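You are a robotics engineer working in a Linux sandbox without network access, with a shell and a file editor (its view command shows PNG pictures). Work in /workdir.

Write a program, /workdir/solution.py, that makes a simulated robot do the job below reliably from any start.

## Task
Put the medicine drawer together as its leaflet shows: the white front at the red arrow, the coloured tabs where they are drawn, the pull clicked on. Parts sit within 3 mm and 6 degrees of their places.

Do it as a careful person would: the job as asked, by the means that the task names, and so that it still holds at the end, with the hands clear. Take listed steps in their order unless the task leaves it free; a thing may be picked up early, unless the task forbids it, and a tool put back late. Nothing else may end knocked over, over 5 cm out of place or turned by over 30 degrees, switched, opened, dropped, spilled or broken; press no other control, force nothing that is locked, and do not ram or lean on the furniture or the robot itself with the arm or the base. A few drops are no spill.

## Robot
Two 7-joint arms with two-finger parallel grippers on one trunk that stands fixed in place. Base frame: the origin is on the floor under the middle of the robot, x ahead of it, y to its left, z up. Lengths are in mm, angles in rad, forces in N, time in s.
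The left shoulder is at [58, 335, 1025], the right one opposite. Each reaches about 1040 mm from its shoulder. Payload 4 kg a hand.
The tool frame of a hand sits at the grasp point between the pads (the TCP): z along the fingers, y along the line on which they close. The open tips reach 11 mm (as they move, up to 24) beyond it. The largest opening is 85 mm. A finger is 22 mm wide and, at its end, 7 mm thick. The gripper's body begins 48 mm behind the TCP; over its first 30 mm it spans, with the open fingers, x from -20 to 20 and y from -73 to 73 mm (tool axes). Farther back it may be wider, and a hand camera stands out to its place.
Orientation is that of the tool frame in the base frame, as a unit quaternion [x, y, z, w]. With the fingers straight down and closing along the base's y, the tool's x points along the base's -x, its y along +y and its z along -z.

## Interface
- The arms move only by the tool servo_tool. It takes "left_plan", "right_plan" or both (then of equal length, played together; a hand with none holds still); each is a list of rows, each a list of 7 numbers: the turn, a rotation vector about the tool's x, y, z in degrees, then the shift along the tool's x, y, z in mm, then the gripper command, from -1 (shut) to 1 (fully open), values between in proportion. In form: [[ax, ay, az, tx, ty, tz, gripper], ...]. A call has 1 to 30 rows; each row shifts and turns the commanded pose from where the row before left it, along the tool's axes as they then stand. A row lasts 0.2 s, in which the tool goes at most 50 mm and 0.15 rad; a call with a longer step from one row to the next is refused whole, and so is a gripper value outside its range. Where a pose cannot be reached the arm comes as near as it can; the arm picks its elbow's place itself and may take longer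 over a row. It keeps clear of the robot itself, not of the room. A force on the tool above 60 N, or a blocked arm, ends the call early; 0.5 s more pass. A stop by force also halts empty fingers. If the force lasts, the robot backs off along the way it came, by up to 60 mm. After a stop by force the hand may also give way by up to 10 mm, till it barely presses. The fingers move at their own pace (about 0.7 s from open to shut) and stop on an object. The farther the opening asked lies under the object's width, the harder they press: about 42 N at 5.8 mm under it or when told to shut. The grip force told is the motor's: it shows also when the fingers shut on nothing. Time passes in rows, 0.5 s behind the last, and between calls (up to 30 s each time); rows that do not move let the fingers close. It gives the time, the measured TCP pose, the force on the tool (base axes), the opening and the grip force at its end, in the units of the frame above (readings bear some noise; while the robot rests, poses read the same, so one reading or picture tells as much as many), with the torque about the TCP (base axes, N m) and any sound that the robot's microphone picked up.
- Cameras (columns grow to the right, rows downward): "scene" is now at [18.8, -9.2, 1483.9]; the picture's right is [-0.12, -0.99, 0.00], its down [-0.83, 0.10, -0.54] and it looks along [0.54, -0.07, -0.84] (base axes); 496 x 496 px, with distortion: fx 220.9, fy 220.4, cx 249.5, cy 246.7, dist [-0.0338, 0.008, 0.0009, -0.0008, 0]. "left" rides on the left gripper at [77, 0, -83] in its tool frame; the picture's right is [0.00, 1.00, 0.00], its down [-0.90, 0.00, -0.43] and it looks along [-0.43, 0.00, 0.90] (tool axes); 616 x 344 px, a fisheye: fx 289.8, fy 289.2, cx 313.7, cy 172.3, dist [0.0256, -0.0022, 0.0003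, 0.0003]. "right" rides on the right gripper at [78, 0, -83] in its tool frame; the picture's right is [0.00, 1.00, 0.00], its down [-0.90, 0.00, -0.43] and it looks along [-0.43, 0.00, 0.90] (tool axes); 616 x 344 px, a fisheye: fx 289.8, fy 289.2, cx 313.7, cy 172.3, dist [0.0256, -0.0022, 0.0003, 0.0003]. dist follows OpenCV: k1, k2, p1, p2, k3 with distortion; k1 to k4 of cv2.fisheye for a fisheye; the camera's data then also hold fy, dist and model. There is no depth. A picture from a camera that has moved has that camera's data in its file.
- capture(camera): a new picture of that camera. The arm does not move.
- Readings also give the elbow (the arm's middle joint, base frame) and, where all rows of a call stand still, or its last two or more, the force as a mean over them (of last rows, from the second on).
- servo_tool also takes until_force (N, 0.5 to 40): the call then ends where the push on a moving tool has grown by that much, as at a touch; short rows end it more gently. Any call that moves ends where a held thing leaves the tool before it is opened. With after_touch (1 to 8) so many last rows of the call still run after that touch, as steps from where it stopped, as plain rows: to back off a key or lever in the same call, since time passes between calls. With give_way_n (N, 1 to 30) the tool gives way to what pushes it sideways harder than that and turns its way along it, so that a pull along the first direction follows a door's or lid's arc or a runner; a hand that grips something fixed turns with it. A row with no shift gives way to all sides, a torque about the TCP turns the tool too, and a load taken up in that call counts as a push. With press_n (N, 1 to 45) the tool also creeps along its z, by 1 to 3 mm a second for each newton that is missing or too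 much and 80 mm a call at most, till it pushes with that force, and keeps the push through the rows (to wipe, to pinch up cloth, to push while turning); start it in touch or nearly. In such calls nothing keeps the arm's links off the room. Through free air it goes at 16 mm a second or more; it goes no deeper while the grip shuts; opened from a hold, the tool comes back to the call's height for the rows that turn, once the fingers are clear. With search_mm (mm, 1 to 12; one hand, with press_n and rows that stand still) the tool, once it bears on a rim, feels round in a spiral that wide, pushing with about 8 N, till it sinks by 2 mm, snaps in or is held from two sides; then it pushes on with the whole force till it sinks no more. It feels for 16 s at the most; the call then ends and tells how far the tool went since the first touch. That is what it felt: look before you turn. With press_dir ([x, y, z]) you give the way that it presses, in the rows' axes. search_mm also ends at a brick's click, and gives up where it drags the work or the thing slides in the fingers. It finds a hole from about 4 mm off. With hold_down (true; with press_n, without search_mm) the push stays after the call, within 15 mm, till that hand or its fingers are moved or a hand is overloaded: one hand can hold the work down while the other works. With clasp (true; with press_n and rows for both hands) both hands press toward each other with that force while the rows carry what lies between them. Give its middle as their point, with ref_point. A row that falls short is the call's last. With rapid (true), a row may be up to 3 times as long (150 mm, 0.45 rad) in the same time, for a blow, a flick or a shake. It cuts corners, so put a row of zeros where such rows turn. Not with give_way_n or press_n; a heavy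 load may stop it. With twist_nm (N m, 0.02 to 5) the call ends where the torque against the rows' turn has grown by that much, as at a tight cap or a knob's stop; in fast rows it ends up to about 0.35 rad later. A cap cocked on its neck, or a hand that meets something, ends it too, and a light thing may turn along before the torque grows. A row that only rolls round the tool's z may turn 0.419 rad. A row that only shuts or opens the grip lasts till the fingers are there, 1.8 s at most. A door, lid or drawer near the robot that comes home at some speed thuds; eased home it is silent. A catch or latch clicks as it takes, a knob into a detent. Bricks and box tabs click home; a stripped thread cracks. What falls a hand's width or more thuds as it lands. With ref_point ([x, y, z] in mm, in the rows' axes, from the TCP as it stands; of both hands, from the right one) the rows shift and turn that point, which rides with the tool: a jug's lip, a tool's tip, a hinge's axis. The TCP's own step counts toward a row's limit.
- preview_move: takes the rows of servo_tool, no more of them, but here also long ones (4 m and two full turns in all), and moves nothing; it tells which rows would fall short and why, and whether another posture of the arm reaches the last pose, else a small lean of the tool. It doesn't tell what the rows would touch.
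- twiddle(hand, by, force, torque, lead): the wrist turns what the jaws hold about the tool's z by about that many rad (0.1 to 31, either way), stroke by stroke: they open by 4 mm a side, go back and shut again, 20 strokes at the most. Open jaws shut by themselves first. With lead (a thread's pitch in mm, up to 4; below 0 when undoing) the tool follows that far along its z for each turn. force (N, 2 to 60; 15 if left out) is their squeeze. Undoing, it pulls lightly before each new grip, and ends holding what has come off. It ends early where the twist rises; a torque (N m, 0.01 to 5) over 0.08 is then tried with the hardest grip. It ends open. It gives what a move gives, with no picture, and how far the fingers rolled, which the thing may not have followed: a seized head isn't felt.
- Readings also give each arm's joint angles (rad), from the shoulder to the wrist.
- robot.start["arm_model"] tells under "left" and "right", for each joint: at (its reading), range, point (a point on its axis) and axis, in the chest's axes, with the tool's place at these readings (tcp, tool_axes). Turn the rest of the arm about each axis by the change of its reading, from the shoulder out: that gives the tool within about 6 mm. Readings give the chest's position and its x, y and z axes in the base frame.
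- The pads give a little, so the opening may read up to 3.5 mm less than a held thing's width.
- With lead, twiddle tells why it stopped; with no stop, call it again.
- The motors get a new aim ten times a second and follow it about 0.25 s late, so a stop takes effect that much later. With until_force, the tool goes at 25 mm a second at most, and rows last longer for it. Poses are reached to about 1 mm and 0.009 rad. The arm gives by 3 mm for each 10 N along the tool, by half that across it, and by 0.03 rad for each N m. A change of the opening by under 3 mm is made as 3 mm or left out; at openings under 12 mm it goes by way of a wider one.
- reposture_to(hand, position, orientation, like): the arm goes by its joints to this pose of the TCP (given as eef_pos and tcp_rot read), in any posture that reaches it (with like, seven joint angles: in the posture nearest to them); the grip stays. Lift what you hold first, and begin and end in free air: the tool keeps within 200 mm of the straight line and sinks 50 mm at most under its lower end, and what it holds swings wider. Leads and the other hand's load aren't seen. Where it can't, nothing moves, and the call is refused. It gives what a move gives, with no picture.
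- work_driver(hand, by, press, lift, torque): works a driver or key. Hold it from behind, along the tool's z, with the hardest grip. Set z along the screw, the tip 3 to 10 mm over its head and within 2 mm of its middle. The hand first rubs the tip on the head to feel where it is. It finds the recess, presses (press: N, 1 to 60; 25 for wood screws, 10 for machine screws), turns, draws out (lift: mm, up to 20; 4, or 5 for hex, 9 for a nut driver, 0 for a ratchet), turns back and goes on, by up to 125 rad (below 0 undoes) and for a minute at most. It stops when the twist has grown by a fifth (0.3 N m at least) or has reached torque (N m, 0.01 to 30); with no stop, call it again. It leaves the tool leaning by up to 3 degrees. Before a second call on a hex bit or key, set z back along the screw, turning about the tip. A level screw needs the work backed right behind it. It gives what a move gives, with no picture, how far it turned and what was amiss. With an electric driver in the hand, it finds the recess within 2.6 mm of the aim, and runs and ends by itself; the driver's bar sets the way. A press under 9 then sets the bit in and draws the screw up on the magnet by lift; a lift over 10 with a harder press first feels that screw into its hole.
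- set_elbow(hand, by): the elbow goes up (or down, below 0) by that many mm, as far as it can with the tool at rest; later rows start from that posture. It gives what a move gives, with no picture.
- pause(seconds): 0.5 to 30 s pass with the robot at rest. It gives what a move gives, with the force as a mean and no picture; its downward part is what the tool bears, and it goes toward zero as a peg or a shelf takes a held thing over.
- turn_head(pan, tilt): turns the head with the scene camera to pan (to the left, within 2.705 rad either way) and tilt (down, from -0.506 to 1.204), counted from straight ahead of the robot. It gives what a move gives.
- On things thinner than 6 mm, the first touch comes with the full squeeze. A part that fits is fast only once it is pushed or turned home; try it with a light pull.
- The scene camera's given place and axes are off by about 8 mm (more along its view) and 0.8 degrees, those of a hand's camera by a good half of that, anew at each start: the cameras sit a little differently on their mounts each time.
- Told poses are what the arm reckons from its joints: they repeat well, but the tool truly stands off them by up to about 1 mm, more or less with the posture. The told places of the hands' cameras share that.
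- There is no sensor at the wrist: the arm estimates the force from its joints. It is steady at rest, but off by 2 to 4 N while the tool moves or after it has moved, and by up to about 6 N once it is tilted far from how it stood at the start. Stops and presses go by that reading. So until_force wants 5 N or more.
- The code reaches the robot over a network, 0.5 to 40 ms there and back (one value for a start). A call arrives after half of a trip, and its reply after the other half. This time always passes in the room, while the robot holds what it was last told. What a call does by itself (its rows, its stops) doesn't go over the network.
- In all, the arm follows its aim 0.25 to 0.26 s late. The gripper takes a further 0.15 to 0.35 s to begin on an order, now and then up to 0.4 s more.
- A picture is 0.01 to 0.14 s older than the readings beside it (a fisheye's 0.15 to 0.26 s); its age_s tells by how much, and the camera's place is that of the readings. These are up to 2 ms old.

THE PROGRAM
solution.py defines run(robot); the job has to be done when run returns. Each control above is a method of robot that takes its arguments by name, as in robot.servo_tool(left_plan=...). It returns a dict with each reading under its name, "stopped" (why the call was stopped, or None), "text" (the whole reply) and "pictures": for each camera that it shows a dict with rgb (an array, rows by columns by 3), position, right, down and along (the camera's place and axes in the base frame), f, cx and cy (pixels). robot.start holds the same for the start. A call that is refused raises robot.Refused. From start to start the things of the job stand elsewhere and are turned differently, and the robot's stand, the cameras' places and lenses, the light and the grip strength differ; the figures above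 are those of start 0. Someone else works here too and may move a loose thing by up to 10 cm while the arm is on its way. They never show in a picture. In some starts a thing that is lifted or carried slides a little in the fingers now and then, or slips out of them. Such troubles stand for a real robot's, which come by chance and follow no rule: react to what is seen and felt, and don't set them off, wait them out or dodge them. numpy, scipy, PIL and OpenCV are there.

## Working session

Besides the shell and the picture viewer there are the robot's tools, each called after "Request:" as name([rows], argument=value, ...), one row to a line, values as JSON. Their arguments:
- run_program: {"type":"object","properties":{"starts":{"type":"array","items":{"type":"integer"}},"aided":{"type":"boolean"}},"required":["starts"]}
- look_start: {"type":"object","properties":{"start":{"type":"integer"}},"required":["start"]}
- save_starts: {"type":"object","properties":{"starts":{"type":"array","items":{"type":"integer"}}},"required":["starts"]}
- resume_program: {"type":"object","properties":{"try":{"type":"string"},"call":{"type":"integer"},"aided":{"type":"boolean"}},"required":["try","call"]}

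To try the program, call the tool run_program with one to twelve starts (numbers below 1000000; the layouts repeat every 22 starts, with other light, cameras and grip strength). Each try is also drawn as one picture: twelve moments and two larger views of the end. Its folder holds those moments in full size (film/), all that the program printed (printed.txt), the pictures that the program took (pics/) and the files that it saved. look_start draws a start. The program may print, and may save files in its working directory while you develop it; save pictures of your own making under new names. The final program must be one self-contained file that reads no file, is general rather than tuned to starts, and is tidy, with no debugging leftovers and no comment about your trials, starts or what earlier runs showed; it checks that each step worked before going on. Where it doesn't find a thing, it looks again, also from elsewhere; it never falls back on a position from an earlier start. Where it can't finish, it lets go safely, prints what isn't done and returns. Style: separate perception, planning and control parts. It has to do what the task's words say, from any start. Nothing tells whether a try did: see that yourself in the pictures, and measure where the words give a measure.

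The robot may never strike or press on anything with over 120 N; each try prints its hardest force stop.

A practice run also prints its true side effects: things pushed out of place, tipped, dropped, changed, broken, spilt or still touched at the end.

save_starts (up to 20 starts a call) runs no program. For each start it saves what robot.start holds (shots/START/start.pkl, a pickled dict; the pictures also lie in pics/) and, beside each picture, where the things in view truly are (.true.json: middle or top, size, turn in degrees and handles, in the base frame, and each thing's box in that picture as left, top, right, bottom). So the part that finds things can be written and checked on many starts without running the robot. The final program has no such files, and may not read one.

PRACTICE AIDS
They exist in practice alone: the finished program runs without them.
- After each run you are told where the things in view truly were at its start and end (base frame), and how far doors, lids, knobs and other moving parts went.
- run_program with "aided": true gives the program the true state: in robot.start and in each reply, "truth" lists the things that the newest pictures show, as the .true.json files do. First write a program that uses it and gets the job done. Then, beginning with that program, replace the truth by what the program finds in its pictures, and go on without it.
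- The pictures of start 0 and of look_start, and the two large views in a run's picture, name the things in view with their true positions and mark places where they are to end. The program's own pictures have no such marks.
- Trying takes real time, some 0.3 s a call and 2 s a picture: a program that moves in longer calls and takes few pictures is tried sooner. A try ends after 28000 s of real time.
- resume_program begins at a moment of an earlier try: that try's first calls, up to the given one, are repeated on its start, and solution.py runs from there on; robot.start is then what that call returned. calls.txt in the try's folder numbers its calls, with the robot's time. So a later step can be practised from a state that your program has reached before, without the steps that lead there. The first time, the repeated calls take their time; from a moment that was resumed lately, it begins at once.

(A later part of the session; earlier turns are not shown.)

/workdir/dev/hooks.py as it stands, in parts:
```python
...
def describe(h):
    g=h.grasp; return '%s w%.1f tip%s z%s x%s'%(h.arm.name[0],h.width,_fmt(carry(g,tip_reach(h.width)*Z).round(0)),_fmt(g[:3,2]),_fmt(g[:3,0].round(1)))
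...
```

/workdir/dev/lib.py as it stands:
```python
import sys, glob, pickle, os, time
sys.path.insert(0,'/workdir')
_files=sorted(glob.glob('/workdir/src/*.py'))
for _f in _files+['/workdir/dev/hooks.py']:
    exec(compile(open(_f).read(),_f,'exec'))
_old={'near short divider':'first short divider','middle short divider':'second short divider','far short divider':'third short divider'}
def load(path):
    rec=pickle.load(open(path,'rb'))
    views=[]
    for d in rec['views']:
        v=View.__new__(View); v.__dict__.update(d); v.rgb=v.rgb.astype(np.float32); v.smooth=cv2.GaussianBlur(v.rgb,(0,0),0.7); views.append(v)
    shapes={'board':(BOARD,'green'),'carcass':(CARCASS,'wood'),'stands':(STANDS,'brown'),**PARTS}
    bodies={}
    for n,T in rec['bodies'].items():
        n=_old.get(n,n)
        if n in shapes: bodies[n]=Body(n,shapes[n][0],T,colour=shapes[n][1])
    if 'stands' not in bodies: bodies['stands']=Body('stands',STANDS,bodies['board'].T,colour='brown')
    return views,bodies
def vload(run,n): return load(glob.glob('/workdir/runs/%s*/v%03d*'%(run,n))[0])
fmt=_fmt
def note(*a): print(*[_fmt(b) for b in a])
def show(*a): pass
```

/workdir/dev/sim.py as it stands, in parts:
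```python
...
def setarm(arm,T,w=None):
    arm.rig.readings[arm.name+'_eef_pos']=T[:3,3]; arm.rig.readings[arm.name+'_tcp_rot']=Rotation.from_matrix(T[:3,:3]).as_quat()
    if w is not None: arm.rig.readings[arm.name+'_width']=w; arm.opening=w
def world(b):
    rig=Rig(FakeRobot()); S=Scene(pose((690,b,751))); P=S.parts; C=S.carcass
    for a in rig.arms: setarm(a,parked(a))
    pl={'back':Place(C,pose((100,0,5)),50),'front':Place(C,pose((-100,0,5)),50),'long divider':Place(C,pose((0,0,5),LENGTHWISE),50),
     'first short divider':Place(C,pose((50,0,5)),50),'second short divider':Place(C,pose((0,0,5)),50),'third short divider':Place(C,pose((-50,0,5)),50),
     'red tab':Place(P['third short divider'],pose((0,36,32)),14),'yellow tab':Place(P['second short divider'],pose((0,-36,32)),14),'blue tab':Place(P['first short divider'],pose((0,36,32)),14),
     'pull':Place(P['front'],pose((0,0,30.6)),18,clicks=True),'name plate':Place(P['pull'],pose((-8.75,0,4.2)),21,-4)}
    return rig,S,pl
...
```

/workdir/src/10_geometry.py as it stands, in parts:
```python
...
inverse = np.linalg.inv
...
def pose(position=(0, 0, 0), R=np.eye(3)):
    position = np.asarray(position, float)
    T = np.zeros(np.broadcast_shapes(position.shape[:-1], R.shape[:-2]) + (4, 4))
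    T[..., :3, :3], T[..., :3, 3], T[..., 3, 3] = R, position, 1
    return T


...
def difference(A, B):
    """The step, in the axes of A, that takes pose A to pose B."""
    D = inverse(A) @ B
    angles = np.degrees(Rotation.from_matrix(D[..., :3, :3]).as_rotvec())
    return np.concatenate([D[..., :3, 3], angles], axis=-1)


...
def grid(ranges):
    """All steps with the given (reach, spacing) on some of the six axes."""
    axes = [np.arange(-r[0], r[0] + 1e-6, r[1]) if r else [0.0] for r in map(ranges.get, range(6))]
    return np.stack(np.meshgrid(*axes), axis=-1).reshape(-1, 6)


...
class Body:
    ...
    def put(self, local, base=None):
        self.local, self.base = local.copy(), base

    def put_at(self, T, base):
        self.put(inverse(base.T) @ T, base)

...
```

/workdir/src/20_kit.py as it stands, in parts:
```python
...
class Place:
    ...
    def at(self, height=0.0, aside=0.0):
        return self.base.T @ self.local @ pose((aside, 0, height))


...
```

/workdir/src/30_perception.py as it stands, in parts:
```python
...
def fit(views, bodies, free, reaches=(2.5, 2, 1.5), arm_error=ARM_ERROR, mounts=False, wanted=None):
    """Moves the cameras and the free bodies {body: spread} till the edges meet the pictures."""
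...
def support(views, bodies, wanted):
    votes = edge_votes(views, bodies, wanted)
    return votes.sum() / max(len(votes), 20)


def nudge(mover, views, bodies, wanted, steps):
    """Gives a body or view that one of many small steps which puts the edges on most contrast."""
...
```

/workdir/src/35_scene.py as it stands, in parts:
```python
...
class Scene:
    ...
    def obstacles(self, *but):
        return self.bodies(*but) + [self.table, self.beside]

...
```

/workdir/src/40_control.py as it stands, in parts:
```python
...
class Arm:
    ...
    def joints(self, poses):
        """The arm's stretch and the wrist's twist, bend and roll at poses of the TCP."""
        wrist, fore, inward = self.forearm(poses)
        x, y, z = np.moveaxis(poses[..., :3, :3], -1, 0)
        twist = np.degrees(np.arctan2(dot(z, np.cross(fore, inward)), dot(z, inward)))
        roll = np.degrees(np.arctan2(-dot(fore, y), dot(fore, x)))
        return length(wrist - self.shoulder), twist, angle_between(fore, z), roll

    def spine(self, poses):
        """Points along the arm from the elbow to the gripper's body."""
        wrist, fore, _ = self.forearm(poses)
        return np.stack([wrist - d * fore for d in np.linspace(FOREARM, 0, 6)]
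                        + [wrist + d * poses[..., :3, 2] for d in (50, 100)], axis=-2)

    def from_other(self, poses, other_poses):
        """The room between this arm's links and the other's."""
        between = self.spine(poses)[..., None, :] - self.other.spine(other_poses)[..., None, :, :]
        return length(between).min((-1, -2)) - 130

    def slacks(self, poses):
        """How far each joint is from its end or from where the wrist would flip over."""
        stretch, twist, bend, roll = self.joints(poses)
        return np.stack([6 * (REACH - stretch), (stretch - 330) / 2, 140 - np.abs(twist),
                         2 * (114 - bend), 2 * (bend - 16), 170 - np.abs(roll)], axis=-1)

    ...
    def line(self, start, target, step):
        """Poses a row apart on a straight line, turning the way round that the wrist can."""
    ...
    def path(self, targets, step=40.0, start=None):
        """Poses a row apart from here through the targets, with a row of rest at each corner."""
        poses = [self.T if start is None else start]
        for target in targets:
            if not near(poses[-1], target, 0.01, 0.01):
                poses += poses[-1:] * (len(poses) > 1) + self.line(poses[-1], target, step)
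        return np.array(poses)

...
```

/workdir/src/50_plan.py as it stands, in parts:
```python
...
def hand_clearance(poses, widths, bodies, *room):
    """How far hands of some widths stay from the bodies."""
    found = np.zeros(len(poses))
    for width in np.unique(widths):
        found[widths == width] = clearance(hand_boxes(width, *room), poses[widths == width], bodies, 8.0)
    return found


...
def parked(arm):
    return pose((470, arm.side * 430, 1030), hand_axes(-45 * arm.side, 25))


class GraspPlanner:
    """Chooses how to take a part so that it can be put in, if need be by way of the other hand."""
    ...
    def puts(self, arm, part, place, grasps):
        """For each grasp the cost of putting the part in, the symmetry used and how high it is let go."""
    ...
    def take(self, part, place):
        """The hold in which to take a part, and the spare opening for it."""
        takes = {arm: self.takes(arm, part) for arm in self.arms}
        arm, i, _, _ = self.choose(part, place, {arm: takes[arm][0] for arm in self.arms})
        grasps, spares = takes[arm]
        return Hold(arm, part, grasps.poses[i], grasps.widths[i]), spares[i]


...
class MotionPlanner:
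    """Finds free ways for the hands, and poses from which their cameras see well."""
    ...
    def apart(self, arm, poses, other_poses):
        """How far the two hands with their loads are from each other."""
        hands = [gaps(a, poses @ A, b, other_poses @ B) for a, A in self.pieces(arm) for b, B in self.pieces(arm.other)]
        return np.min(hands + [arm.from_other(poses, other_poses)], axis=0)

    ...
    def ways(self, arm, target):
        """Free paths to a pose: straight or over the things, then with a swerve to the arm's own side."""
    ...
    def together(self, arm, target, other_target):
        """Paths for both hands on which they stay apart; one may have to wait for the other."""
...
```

```bash
cd /workdir && grep -v -E "\[v0|plans|checkpoint|shows" runs/020_start7/log.txt | cut -c1-170
```

```text
   6.0 board 0.65 [698.00 26.00 750.00]
  15.3 kit [689.46 20.23 752.56 0.00 -0.00 0.13] [[0.28 1.64 1.81 -0.19 -0.79 -0.22] [3.12 2.45 -1.45 0.09 -0.49 0.36]]
  15.3 PICK back l w8.0 tip[0.00 38.00 40.00] z[0.00 -0.71 -0.71] x[0.00 -0.70 0.70] 22.00
  27.2 gripped None 8.00 8.00 [1.70 1.50 -0.80] [-0.38 -0.10 -0.30 -0.09 -0.04 -0.03]
  28.6 HANDOVER l w8.0 tip[0.00 38.00 40.00] z[-0.00 -0.71 -0.71] x[0.00 -0.70 0.70] r w8.0 tip[0.00 -21.00 46.00] z[0.00 0.87 -0.50] x[0.00 0.50 0.90] [593.12 -3.48 918.
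  31.6 in fingers [0.97]
  31.6 measure [0.97 0.95] [-0.50 -1.41 0.04 -0.31 0.10 0.20] base [0.78 0.75]
  37.8 gripped None 8.00 8.00 [1.90 0.40 0.00] [0.00 0.01 0.04 0.21 -0.11 0.13]
  43.7 in fingers [0.74]
  43.7 measure [0.74 0.74] [0.07 1.41 -0.10 0.40 -0.70 -0.17] base [0.88 0.90]
  43.7 HANDOVER r w8.0 tip[1.00 -22.00 47.00] z[-0.01 0.86 -0.51] x[0.00 0.50 0.90] l w8.0 tip[0.00 38.00 40.00] z[0.00 -0.71 -0.71] x[0.00 -0.70 0.70] [599.66 -3.38 917.
  48.2 in fingers [0.94]
  48.2 measure [0.97 0.93] [0.16 0.06 0.51 0.07 -0.28 0.38] base [0.86 0.76]
  54.3 gripped None 8.00 8.00 [1.30 1.80 -2.70] [-0.07 -0.26 -1.07 0.30 0.13 0.04]
  60.3 in fingers [0.77]
  60.3 measure [0.75 0.78] [-0.58 -0.41 -0.05 0.01 -0.22 -0.13] base [0.96 0.81]
  60.3 HANDOVER l w8.0 tip[1.00 38.00 40.00] z[-0.00 -0.71 -0.71] x[0.00 -0.70 0.70] r w8.0 tip[0.00 -21.00 46.00] z[0.00 0.87 -0.50] x[0.00 0.50 0.90] [599.53 -3.47 917.
  64.9 in fingers [0.81]
  64.9 measure [0.95 0.71] [0.29 -0.77 -0.20 -0.05 0.10 0.19] base [0.81 0.77]
  70.9 gripped None 8.00 8.00 [0.40 -0.40 -0.30] [-0.67 0.52 -0.57 -0.08 -0.25 0.26]
  76.6 in fingers [0.77]
  76.6 measure [0.77 0.75] [-0.36 1.98 0.49 0.52 -0.58 0.33] base [0.88 0.92]
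  80.3 in fingers [0.78]
  80.3 measure [0.80 0.77] [-0.09 0.24 -0.12 -0.04 0.15 -0.01] base [0.87 0.92]
  80.3 miss [0.24 0.31 0.10 -0.12 -0.08 -0.24]
  87.5 lowered [0.03 -0.38 -0.10 0.28 -0.12 -0.17] [1.50 0.60 2.60]
  90.3 in place [0.79]
  90.3 SEATED back 0.79 [-0.09 -0.09 -0.58 -0.08 -0.23 -0.16]
  90.3 PICK front r w8.0 tip[0.00 1.00 30.00] z[0.00 0.26 -0.97] x[0.00 1.00 0.30] 22.00
 100.7 gripped None 8.00 8.00 [-1.00 -0.20 1.20] [-0.03 0.46 -0.29 0.22 -0.04 0.08]
 107.5 in fingers [0.74]
 107.5 measure [0.73 0.76] [-0.02 0.66 -0.24 -0.05 0.28 -0.17] base [0.87 0.83]
 110.0 in fingers [0.77]
 110.0 measure [0.75 0.79] [-0.41 -0.23 0.05 -0.20 0.18 0.25] base [0.89 0.79]
 110.0 miss [-0.52 -0.01 -0.10 -0.09 0.23 0.23]
 117.4 lowered [0.15 0.33 -0.07 0.15 -0.45 -0.18] [-0.30 0.00 5.30]
 120.6 in place [0.78]
 120.6 SEATED front 0.78 [-0.04 -0.16 -0.82 -0.20 -0.04 0.04]
 120.6 PICK long divider l w4.0 tip[0.00 0.00 25.00] z[0.00 -0.26 -0.97] x[0.00 -1.00 0.30] 22.00
 133.7 gripped None 4.20 4.00 [0.20 2.40 -2.00] [-0.49 0.01 -0.33 -0.01 -0.07 -0.09]
 138.9 in fingers [0.82]
 138.9 measure [0.88 0.80] [-0.28 1.20 -1.16 -0.08 -0.46 0.20] base [0.85 0.85]
 142.8 in fingers [0.80]
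 142.8 measure [0.89 0.77] [0.00 0.19 0.10 0.04 -0.05 0.06] base [0.82 0.87]
 142.8 miss [0.23 0.27 -0.32 0.07 -0.09 0.19]
 148.0 lowered [-0.07 -0.33 -0.11 -0.04 0.02 0.18] [1.60 1.90 1.30]
 151.1 in place [0.92]
 151.1 SEATED long divider 0.92 [-0.16 -0.15 -0.29 0.02 -0.44 0.08]
 151.1 PICK first short divider r w4.0 tip[0.00 -22.00 29.00] z[0.00 0.50 -0.87] x[0.00 0.90 0.50] 22.00
 160.4 gripped None 4.20 4.00 [0.80 1.00 0.10] [-0.37 -0.65 0.44 0.08 -0.08 0.10]
 168.5 in fingers [0.78]
 168.5 measure [0.83 0.76] [-0.61 0.61 0.05 0.07 -0.39 -0.04] base [0.77 0.87]
 170.9 in fingers [0.75]
 170.9 measure [0.84 0.70] [-0.02 -0.02 -0.30 -0.06 0.16 -0.03] base [0.75 0.89]
 170.9 miss [0.04 0.48 -0.37 0.17 0.09 0.07]
 178.4 lowered [-0.62 0.48 -0.61 -0.06 -0.15 0.00] [0.00 -1.40 7.10]
 181.9 in place [0.90]
 181.9 SEATED first short divider 0.90 [-0.04 -0.01 -0.27 0.07 -0.31 0.07]
 181.9 PICK second short divider l w4.0 tip[0.00 -33.00 29.00] z[0.00 -0.50 -0.87] x[0.00 -0.90 0.50] 22.00
 193.6 gripped None 4.20 4.00 [0.90 2.40 -1.40] [0.26 -0.74 -0.77 0.04 -0.26 -0.11]
 200.4 in fingers [0.86]
 200.4 measure [0.80 0.88] [0.47 -1.27 -1.05 -0.01 0.01 0.24] base [0.78 0.79]
 204.4 in fingers [0.89]
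 204.4 measure [0.89 0.89] [-0.13 0.58 -0.40 -0.17 -0.02 -0.02] base [0.80 0.75]
 204.4 miss [-0.00 0.52 -0.06 0.16 -0.14 0.13]
 211.9 lowered [0.63 -0.13 -0.33 -0.02 -0.25 -0.26] [-0.10 0.60 2.90]
 214.7 in place [0.99]
 214.7 SEATED second short divider 0.99 [0.11 0.00 -0.63 0.01 0.17 0.12]
 214.7 PICK third short divider l w4.0 tip[0.00 -33.00 29.00] z[0.00 -0.50 -0.87] x[0.00 -0.90 0.50] 22.00
 226.4 gripped None 4.20 4.00 [1.70 -0.10 -2.40] [-0.16 0.38 -0.75 0.00 -0.32 0.58]
 233.4 in fingers [0.93]
 233.4 measure [0.91 0.94] [-1.51 -0.32 -0.26 -0.01 -0.23 0.20] base [0.85 0.75]
 237.4 in fingers [0.93]
 237.4 measure [0.91 0.94] [-0.10 0.17 -0.22 0.13 -0.16 0.16] base [0.88 0.72]
 237.4 miss [-0.02 -0.25 -0.43 0.28 -0.16 -0.02]
 244.8 lowered [0.80 -0.92 0.55 0.20 0.12 0.08] [-3.40 1.60 5.10]
 248.0 in place [1.00]
 248.0 SEATED third short divider 1.00 [0.06 0.00 -0.44 0.01 -0.00 0.03]
 248.0 PICK red tab r w10.8 tip[0.00 2.00 22.00] z[0.00 0.26 -0.97] x[0.00 1.00 0.30] 22.00
 258.6 gripped None 10.60 10.80 [1.20 -0.80 0.80] [0.38 0.12 -0.46 -0.11 -0.13 -0.07]
 263.4 in fingers [0.68]
 263.4 measure [0.70 0.68] [0.05 1.18 -0.60 -0.33 0.39 -0.12] base [0.78 0.91]
 267.3 in fingers [0.66]
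 267.3 measure [0.68 0.66] [-0.26 -0.12 -0.01 -0.13 0.23 -0.34] base [0.80 0.89]
 267.3 miss [-0.36 0.38 0.04 0.02 0.03 -0.25]
 273.1 lowered [0.71 -0.01 0.64 0.03 0.14 0.17] [-3.00 -0.70 4.90]
 276.1 in place [0.69]
 276.1 SEATED red tab 0.69 [0.01 -0.44 -0.12 -0.07 0.05 -0.03]
 276.1 PICK yellow tab r w10.8 tip[0.00 2.00 13.00] z[0.00 0.50 -0.87] x[0.00 0.90 0.50] 22.00
 285.6 gripped None 10.60 10.80 [0.00 -0.10 -0.50] [-0.20 -0.04 -1.04 -0.17 0.25 0.02]
 290.5 in fingers [0.81]
 290.5 measure [0.96 0.76] [-0.11 0.65 -2.01 -0.09 -0.49 0.07] base [0.81 0.82]
 294.3 in fingers [0.84]
 294.3 measure [0.92 0.81] [0.16 -0.62 0.26 -0.58 0.16 0.18] base [0.77 0.82]
 294.3 miss [0.26 -0.36 0.49 -0.68 0.18 0.16]
 300.2 lowered [0.24 0.15 0.14 0.15 -0.52 -0.37] [0.00 -1.90 8.60]
 303.5 in place [0.88]
 303.5 SEATED yellow tab 0.88 [-0.17 0.26 0.10 -0.13 -0.41 -0.13]
 303.5 PICK blue tab r w10.8 tip[0.00 -1.00 25.00] z[0.00 0.50 -0.87] x[0.00 0.90 0.50] 22.00
 312.7 gripped None 10.60 10.80 [2.40 0.10 0.50] [0.13 0.17 0.50 -0.07 0.07 0.47]
 317.6 in fingers [0.70]
 317.6 measure [0.80 0.71] [0.44 1.92 -2.26 0.26 -1.03 -0.08] base [0.86 0.82]
 321.4 in fingers [0.76]
 321.4 measure [0.90 0.71] [-0.14 -0.69 1.34 -0.22 -0.42 -0.37] base [0.86 0.81]
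 321.4 miss [0.14 -0.03 1.77 -0.01 -0.13 -0.42]
 326.2 lowered [0.20 0.25 -0.33 -0.02 -0.29 0.21] [-0.80 -1.60 4.20]
 328.8 in place [0.87]
 328.8 SEATED blue tab 0.87 [0.23 0.34 -0.07 0.04 -0.12 -0.26]
 328.8 PICK pull l w14.6 tip[0.00 -2.00 29.00] z[0.00 -0.26 -0.97] x[0.00 -1.00 0.30] 22.00
 339.8 gripped None 15.20 14.60 [2.10 -1.20 -1.20] [-0.05 -0.25 -1.07 0.00 0.11 0.30]
 347.9 in fingers [0.62 0.18 0.17 0.40 0.36 0.15 0.20 0.42 0.61 0.45 0.20 0.18 0.28 0.23 0.16 0.13 0.34 0.32 0.28 0.38 0.62]
 347.9 measure [0.66 0.58] [-1.46 -0.22 -0.56 -0.69 1.99 -0.89] base [0.88 0.80]
 360.8 in fingers [0.58 0.10 0.15 0.35 0.35 0.15 0.23 0.35 0.58 0.54 0.28 0.19 0.29 0.26 0.19 0.13 0.30 0.31 0.29 0.41 0.59 0.34 0.21 0.32 0.31]
 360.8 measure [0.61 0.52] [-0.36 -0.49 -0.05 -0.55 0.96 -0.16] base [0.87 0.81]
 360.8 miss [-0.09 -0.16 0.03 -0.59 0.65 -0.10]
 378.4 lowered [1.11 -0.30 1.21 -0.34 0.10 0.05] [-1.10 1.30 5.30]
 380.5     > servo_tool heard: snap
 380.5 press 15 [-4.40 3.30 14.80] [590.80 23.50 841.20]
 383.5 in place [0.63]
 383.5 SEATED pull 0.63 [0.01 -0.27 0.48 -0.37 0.58 0.17]
 383.5 PICK name plate r w2.0 tip[0.00 0.00 30.00] z[0.00 -0.00 -1.00] x[0.00 1.00 -0.00] 22.00
 395.6 gripped None 2.30 2.00 [0.50 -0.10 0.30] [-0.26 0.00 0.09 0.07 -0.16 -0.19]
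 410.5 in fingers [0.79]
 410.5 measure [0.51 0.98] [-0.89 -0.76 -0.16 -0.07 0.07 0.26] base [0.80 0.70]
 413.1 in fingers [0.72]
 413.1 measure [0.46 0.98] [0.23 0.35 -0.18 0.15 0.12 0.18] base [0.76 0.73]
 413.1 miss [0.38 0.36 -0.65 0.31 0.31 0.38]
 419.1 lowered [0.63 -0.04 6.92 -0.26 -0.09 -0.11] [0.00 -0.10 1.30]
 421.5 in place [0.56 0.80 0.72]
 421.5 SEATED name plate 0.80 [-0.30 -0.71 4.15 -0.11 -0.89 0.15]
 429.6 in place [0.68 0.64]
 429.6 SEATED name plate 0.68 [0.22 -0.94 -0.10 -0.04 0.55 -0.07]
```

```bash
cd /workdir && tail -n +41 runs/020_start3/log.txt | cut -c1-190 | head -24; grep -h "kit " runs/01[2-9]*/log.txt | cut -c1-150
```

```text
  61.4 TROUBLE there is no way to hold the back
  68.5     > servo_tool stopped in row 1 (left hand): the force on the tool changed by as much as was asked; the commanded pose now lies on the row's line, as far along as the tool got
  71.7 checkpoint at call 43
  80.5   [v007_search]
  80.5 best of [1064.98 1105.92 1074.39] [0.81 0.82 0.84]
  80.5 FIND back 2454 0.82 0.98 0.04 [-152.19 -47.85 50.41 -0.26 -179.99 -0.46]
 100.6   [v008_close]
 100.6 best of [2323.42 2093.93 1820.27] [0.33 0.24 0.21]
 100.6 FIND back 2398 0.33 0.87 8.28 [-151.31 -46.72 9.23 17.27 0.23 -179.10]
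 100.6 best of [2397.97 536.62 561.90 584.03 2362.45] [0.38 0.08 0.08 0.10 0.35]
 100.6 FIND back 34 0.38 0.89 10.12 [-149.85 -43.21 61.61 -178.88 0.85 3.99]
 100.6 best of [1422.99 791.13 676.99 573.91 1431.55] [0.14 0.08 0.07 0.09 0.14]
 100.6 FIND back 34 0.14 0.66 7.13 [-155.41 -22.20 15.86 -8.52 9.69 -175.04]
 100.6 TROUBLE the back is not where it seemed to be
 100.6 checkpoint at call 55
 120.3   [v009_search]
 120.3 best of [1085.12 1098.53 1119.06] [0.81 0.82 0.87]
 120.3 FIND back 2395 0.87 0.98 -0.20 [-152.04 -47.80 49.98 -179.87 0.23 0.28]
 139.0   [v010_close]
 139.0 best of [2575.49 1962.56 1753.35] [0.62 0.24 0.17]
 139.0 FIND back 2377 0.62 0.87 7.82 [-152.53 -51.44 57.98 179.93 -0.07 -1.96]
 139.0 best of [673.45 571.60 613.67 717.27] [0.06 0.10 0.09 0.08]
 139.0 FIND back 24 0.08 0.48 0.54 [-182.35 -104.55 51.55 -168.83 16.53 -51.51]
 139.0 best of [812.46 598.67 826.95 434.63 780.70] [0.05 0.07 0.06 0.07 0.04]
  15.9 kit [690.02 20.32 752.11 -0.00 -0.00 0.10] [[-0.52 2.94 4.44 -0.04 -0.05 0.07] [-1.28 -0.49 -4.92 0.26 -0.30 -0.32]]
  19.7 kit [689.86 20.15 750.65 0.00 -0.00 0.10] [[-5.31 1.49 2.65 -0.22 -0.25 0.13] [-3.18 7.73 -2.54 -0.35 -0.11 -0.25]]
  16.4 kit [689.92 19.93 751.11 -0.00 -0.00 0.08] [[2.58 -2.35 -0.97 -0.15 0.12 0.14] [-0.24 2.69 1.25 -0.29 0.38 -0.25]]
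  16.1 kit [690.03 19.72 741.96 -0.00 0.00 0.04] [[-3.17 -1.95 0.59 0.19 -0.19 -0.34] [-0.58 4.04 -0.49 0.03 0.17 -0.19]]
  16.4 kit [690.26 69.67 750.70 -0.00 -0.00 0.12] [[-1.93 5.01 3.31 -0.84 0.09 0.31] [0.33 0.43 -3.31 -0.11 -0.08 0.36]]
  15.9 kit [690.04 -30.48 742.17 0.00 -0.00 -0.07] [[4.04 -1.14 0.18 -0.54 0.11 -0.15] [2.00 -0.13 -0.65 -0.05 0.27 -0.33]]
  16.2 kit [689.57 20.35 752.48 -0.00 -0.00 0.11] [[0.18 1.46 1.95 -0.20 -0.79 -0.18] [3.15 2.30 -1.61 0.13 -0.51 0.36]]
  16.6 kit [690.08 19.82 751.46 0.00 -0.00 -0.01] [[4.40 -0.66 3.41 -0.07 -0.06 -0.08] [0.97 4.65 -3.13 -0.19 0.15 -0.07]]
  19.4 kit [690.43 19.97 750.81 0.00 -0.00 0.12] [[-5.01 1.27 2.55 -0.24 -0.36 0.14] [-3.09 7.49 -2.60 -0.37 -0.04 -0.26]]
```

```bash
cd /workdir/dev && cat > t9.py <<'EOF'
from lib import *
import sys
run=sys.argv[1]
fs=sorted(glob.glob('/workdir/runs/%s/v*'%run))
T0=pose((690,20,751))
for f in fs[:14]:
    views,B=load(f)
    base=B['board'].T
    bodies=list(B.values())
    for v in views:
        # camera pose relative to board, then put the board at truth
        rel=inverse(base)@v.T
        true=T0@rel
        d=difference(v.told,true)
        look=v.told[:3,2]
        dist=(v.told[2,3]-751)/-look[2]
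        print(os.path.basename(f)[:10],v.name[0],fmt(d),'dist %.0f'%dist,fmt(look))
EOF
python3 t9.py 020_start3
```

```text
v001_surve l [-3.13 -2.11 -8.55 0.13 -0.22 -0.34] dist 328 [0.00 0.00 -1.00]
v001_surve r [-1.03 4.06 -9.52 0.02 0.15 -0.18] dist 328 [0.00 0.00 -1.00]
v001_surve l [-3.06 -2.30 -8.26 0.22 -0.15 -0.27] dist 260 [-0.00 -0.00 -1.00]
v001_surve r [-0.45 4.17 -9.63 0.08 0.18 -0.21] dist 260 [-0.00 0.00 -1.00]
v002_pick. l [-3.17 -2.67 -8.19 -0.02 -0.14 -0.33] dist 223 [0.00 -0.33 -0.94]
v003_held. l [-1.50 -3.76 -7.96 -0.12 -0.37 -0.46] dist 361 [-0.22 -0.46 -0.86]
v003_held. r [-2.38 0.76 -8.18 -0.19 0.43 -0.03] dist 432 [-0.23 0.46 -0.86]
v004_held. r [-0.53 0.59 -8.07 -0.31 0.18 -0.24] dist 277 [-0.00 0.56 -0.83]
v004_held. l [-7.15 0.43 -5.42 -0.03 0.17 -0.19] dist 297 [0.67 -0.13 -0.73]
v005_held. r [-2.84 1.10 -8.42 -0.19 0.41 0.03] dist 382 [-0.24 0.46 -0.86]
v005_held. l [-1.47 -4.40 -7.90 -0.18 -0.35 -0.45] dist 410 [-0.23 -0.46 -0.86]
v006_held. l [-4.74 -4.09 -8.30 -0.04 -0.36 -0.34] dist 242 [-0.00 -0.34 -0.94]
v006_held. r [2.72 5.85 -7.56 -0.03 -0.22 -0.33] dist 300 [0.67 0.14 -0.73]
v007_searc l [-3.43 -1.76 -8.68 0.16 -0.16 -0.36] dist 330 [-0.00 0.00 -1.00]
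v007_searc r [-1.09 3.96 -9.49 0.03 0.18 -0.18] dist 330 [0.00 0.00 -1.00]
v007_searc l [-3.06 -2.03 -8.29 0.15 -0.23 -0.30] dist 262 [0.00 -0.00 -1.00]
v007_searc r [-0.79 3.41 -9.52 -0.01 0.20 -0.17] dist 262 [-0.00 0.00 -1.00]
v008_close r [-4.40 5.68 -8.66 0.29 0.63 0.08] dist 234 [-0.59 0.36 -0.73]
v008_close l [1.04 -2.40 -5.94 0.26 -0.60 -0.03] dist 235 [-0.43 -0.53 -0.73]
v008_close l [-4.88 2.51 -6.32 0.53 -0.34 0.11] dist 258 [0.57 0.48 -0.67]
v009_searc l [-3.47 -1.51 -8.65 0.13 -0.16 -0.37] dist 330 [0.00 -0.00 -1.00]
v009_searc r [-0.99 4.41 -9.51 0.05 0.17 -0.18] dist 333 [0.00 0.00 -1.00]
v009_searc l [-3.15 -1.74 -8.37 0.13 -0.22 -0.29] dist 261 [0.00 -0.00 -1.00]
v009_searc r [-0.80 3.46 -9.52 -0.03 0.16 -0.15] dist 261 [-0.00 0.00 -1.00]
v010_close r [-4.05 5.27 -9.08 0.31 0.66 -0.10] dist 234 [-0.59 0.35 -0.73]
v010_close l [1.01 -2.24 -6.19 0.25 -0.63 -0.03] dist 238 [-0.42 -0.54 -0.73]
v010_close l [-4.83 2.66 -6.31 0.52 -0.37 0.09] dist 259 [0.57 0.48 -0.67]
v011_searc l [-3.69 -1.69 -8.50 0.13 -0.14 -0.38] dist 329 [-0.00 -0.00 -1.00]
v011_searc r [-0.83 4.04 -9.70 0.05 0.18 -0.21] dist 330 [0.00 0.00 -1.00]
v011_searc l [-2.96 -1.79 -8.30 0.17 -0.22 -0.29] dist 261 [0.00 0.01 -1.00]
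v011_searc r [-0.62 3.38 -9.62 -0.03 0.16 -0.16] dist 261 [-0.00 0.00 -1.00]
v012_close r [-3.89 4.71 -9.06 0.32 0.68 -0.27] dist 235 [-0.59 0.35 -0.73]
v012_close l [1.02 -2.25 -5.87 0.26 -0.61 -0.03] dist 235 [-0.43 -0.53 -0.73]
v012_close l [-4.66 2.78 -6.27 0.51 -0.38 0.09] dist 258 [0.57 0.48 -0.67]
v013_searc l [-3.31 -1.55 -8.48 0.13 -0.16 -0.36] dist 331 [-0.00 0.00 -1.00]
v013_searc r [-0.84 4.12 -9.60 0.05 0.17 -0.19] dist 331 [0.00 0.00 -1.00]
v013_searc l [-3.10 -2.09 -8.60 0.15 -0.21 -0.31] dist 260 [0.00 0.00 -1.00]
v013_searc r [-0.50 3.66 -9.50 0.01 0.19 -0.19] dist 261 [-0.00 -0.00 -1.00]
v014_close r [-4.27 5.54 -8.66 0.26 0.67 0.00] dist 235 [-0.59 0.36 -0.73]
v014_close l [0.81 -2.27 -6.05 0.28 -0.64 -0.04] dist 238 [-0.43 -0.54 -0.73]
v014_close l [-4.79 2.56 -6.44 0.51 -0.39 0.10] dist 258 [0.57 0.48 -0.67]
```

```bash
cd /workdir/dev && cat > t9.py <<'EOF'
from lib import *
import sys
run=sys.argv[1]
fs=sorted(glob.glob('/workdir/runs/%s/v*'%run))
T0=pose((690,20,751))
for f in [fs[i] for i in (2,3,7)]:
    views,B=load(f)
    base=B['board'].T
    bodies=list(B.values()); W=[b for b in bodies if b.name!='back']
    for v in views:
        s0=support([v],bodies,W)
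        v.error=np.eye(4)
        nudge(v,[v],bodies,W,grid({0:(10,1),1:(10,1),2:(8,2)}))
        fit([v],bodies,{},(4,3,2,2),(20,20,20,2,2,2),wanted=W)
        rel=inverse(base)@v.T
        d=difference(v.told,T0@rel)
        print(os.path.basename(f)[:10],v.name[0],fmt(d),fmt(v.told[:3,2]),fmt(s0),fmt(support([v],bodies,W)))
EOF
python3 t9.py 020_start3
```

```text
v003_held. l [-3.42 -1.63 -8.76 0.18 -0.06 -0.35] [-0.22 -0.46 -0.86] 0.81 0.83
v003_held. r [-0.17 3.75 -8.28 0.04 0.22 -0.19] [-0.23 0.46 -0.86] 0.70 0.84
v004_held. r [-0.53 1.40 -8.78 -0.18 0.22 -0.20] [-0.00 0.56 -0.83] 0.77 0.79
v004_held. l [-2.86 -0.72 -8.32 0.15 -0.08 -0.34] [0.67 -0.13 -0.73] 0.47 0.78
v008_close r [-0.97 3.71 -9.21 0.02 0.13 -0.19] [-0.59 0.36 -0.73] 0.43 0.88
v008_close l [-3.80 -2.72 -8.05 -0.13 0.05 -0.35] [-0.43 -0.53 -0.73] 0.38 0.73
v008_close l [-2.91 -1.85 -8.53 0.22 -0.27 -0.37] [0.57 0.48 -0.67] 0.38 0.67
```

```bash
cd /workdir/dev && cat >> sim.py <<'EOF'
def world_from(run,n):
    views,B=vload(run,n); rig,S,pl=world(20)
    S.board.put(B['board'].T); S.carcass.put(B['carcass'].T)
    for k,p in S.parts.items():
        if k in B: p.put_at(B[k].T,S.board)
        else: S.missing.add(p)
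    for a,(bx,T) in zip(rig.arms,views[-1].hands):
        setarm(a,T@pose(-Z),2*(bx[0][0][1]+1.5))
    return rig,S,pl,views
EOF
cat > t8.py <<'EOF'
from sim import *
n=len(glob.glob('/workdir/runs/020_start7/v*'))
rig,S,pl,views=world_from('020_start7',n); M=MotionPlanner(S,{})
for a in rig.arms:
    print(a.name,a.width,fmt(a.T[:3,3]),fmt(a.joints(a.T)),len(list(M.ways(a,parked(a)))))
a=rig.left
ps=np.array(a.line(a.T,parked(a),15)); print(np.round(np.array(a.joints(ps)).T[::2]))
rig,S,pl,views=world_from('020_start7',2); G=GraspPlanner(S,rig.arms)
part=S.parts['back']; h,_=G.take(part,pl['back']); print(describe(h)); p=pl['back']
print(h.arm.slacks(p.at()@h.grasp),h.arm.slacks(p.at(63)@h.grasp),hand_clearance((p.at()@h.grasp)[None],np.array([8.]),S.obstacles(part),11), G.puts(h.arm,part,p,h.grasps))
EOF
python3 t8.py
```

```text
left 25.5 [509.30 -19.70 848.40] [478.07 88.17 74.78 155.32] 2
right 0.0 [583.90 18.60 864.00] [650.64 -10.37 71.95 -50.28] 5
[[464.  89.  73. 148.]
 [437.  90.  70. 135.]
 [412.  91.  66. 121.]
 [388.  93.  63. 109.]
 [367.  95.  59.  97.]
 [348.  96.  55.  86.]
 [332.  97.  50.  76.]
 [320.  98.  45.  67.]
 [312.  97.  39.  59.]
 [307.  95.  33.  54.]
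 [307.  89.  27.  52.]
 [311.  78.  21.  57.]
 [320.  56.  17.  71.]
 [332.  27.  17.  93.]
 [347.   5.  21. 107.]
 [365.  -7.  27. 110.]
 [385. -13.  34. 108.]
 [407. -16.  42. 102.]
 [431. -17.  49.  93.]
 [456. -18.  56.  84.]]
plans [3.07 4.64]
l w8.0 tip[0.00 38.00 40.00] z[0.00 -0.71 -0.71] x[0.00 -0.70 0.70]
[ 23.12 199.82 104.63  64.88 131.12  77.77] [  2.55 201.54 105.03  52.96 143.04  83.03] [4.82] (array([1.63]), array([0]), array([0.]))
```

```bash
cd /workdir/dev && cat > t8.py <<'EOF'
from sim import *
n=len(glob.glob('/workdir/runs/020_start7/v*'))
rig,S,pl,views=world_from('020_start7',n); M=MotionPlanner(S,{})
L,R=rig.arms
print(M.apart(L,L.T[None],R.T[None]), L.from_other(L.T,R.T))
for a in M.ways(L,parked(L)):
    B=np.repeat(R.T[None],len(a),0); print('L',len(a),np.round(M.apart(L,a,B)),np.round(L.from_other(a,B)).min())
for a in M.ways(R,parked(R)):
    B=np.repeat(L.T[None],len(a),0); print('R',len(a),np.round(M.apart(R,a,B)).min(),np.round(R.from_other(a,B)).min())
print(M.together(L,parked(L),parked(R)) is None)
print(np.round(L.T,2)); print(np.round(L.spine(L.T)));print(np.round(R.spine(R.T)))
EOF
python3 t8.py; tail -3 ../runs/020_start7/calls.txt | cut -c1-200
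```

```text
[28.74] 86.61120619130654
L 44 [ 29.  10.   2.   2.  -3. -16. -16. -16. -11.   2.   9.  17.  27.  28.  31.  39.  46.  51.  54.  54.  53.  49.  47.  55.  69.  84.  95. 103. 108. 111. 127. 141. 145. 134. 136. 148. 166. 183. 202. 213. 220. 229. 245.
 265.] 85.0
L 44 [ 29.  10.   2.   2.  -3. -16. -16. -16. -11.   2.   9.  17.  27.  28.  31.  39.  46.  51.  54.  54.  53.  49.  47.  55.  69.  84.  95. 103. 108. 111. 127. 141. 145. 134. 136. 148. 166. 183. 202. 213. 220. 229. 245.
 265.] 85.0
R 14 9.0 87.0
R 22 5.0 87.0
R 16 -2.0 87.0
R 24 -2.0 87.0
R 14 9.0 87.0
True
[[  0.     0.51   0.86 509.3 ]
 [  0.82  -0.5    0.29 -19.7 ]
 [  0.58   0.7   -0.42 848.4 ]
 [  0.     0.     0.     1.  ]]
[[ 237.   28. 1260.]
 [ 238.    1. 1203.]
 [ 239.  -27. 1146.]
 [ 240.  -54. 1090.]
 [ 241.  -82. 1033.]
 [ 242. -109.  977.]
 [ 285.  -95.  956.]
 [ 329.  -80.  935.]]
[[ 357. -167. 1275.]
 [ 403. -129. 1255.]
 [ 449.  -92. 1234.]
 [ 495.  -54. 1214.]
 [ 541.  -16. 1194.]
 [ 587.   22. 1173.]
 [ 586.   21. 1123.]
 [ 586.   21. 1073.]]
282 429.6 s servo_tool
283 429.6 s capture
284 429.6 s capture
```

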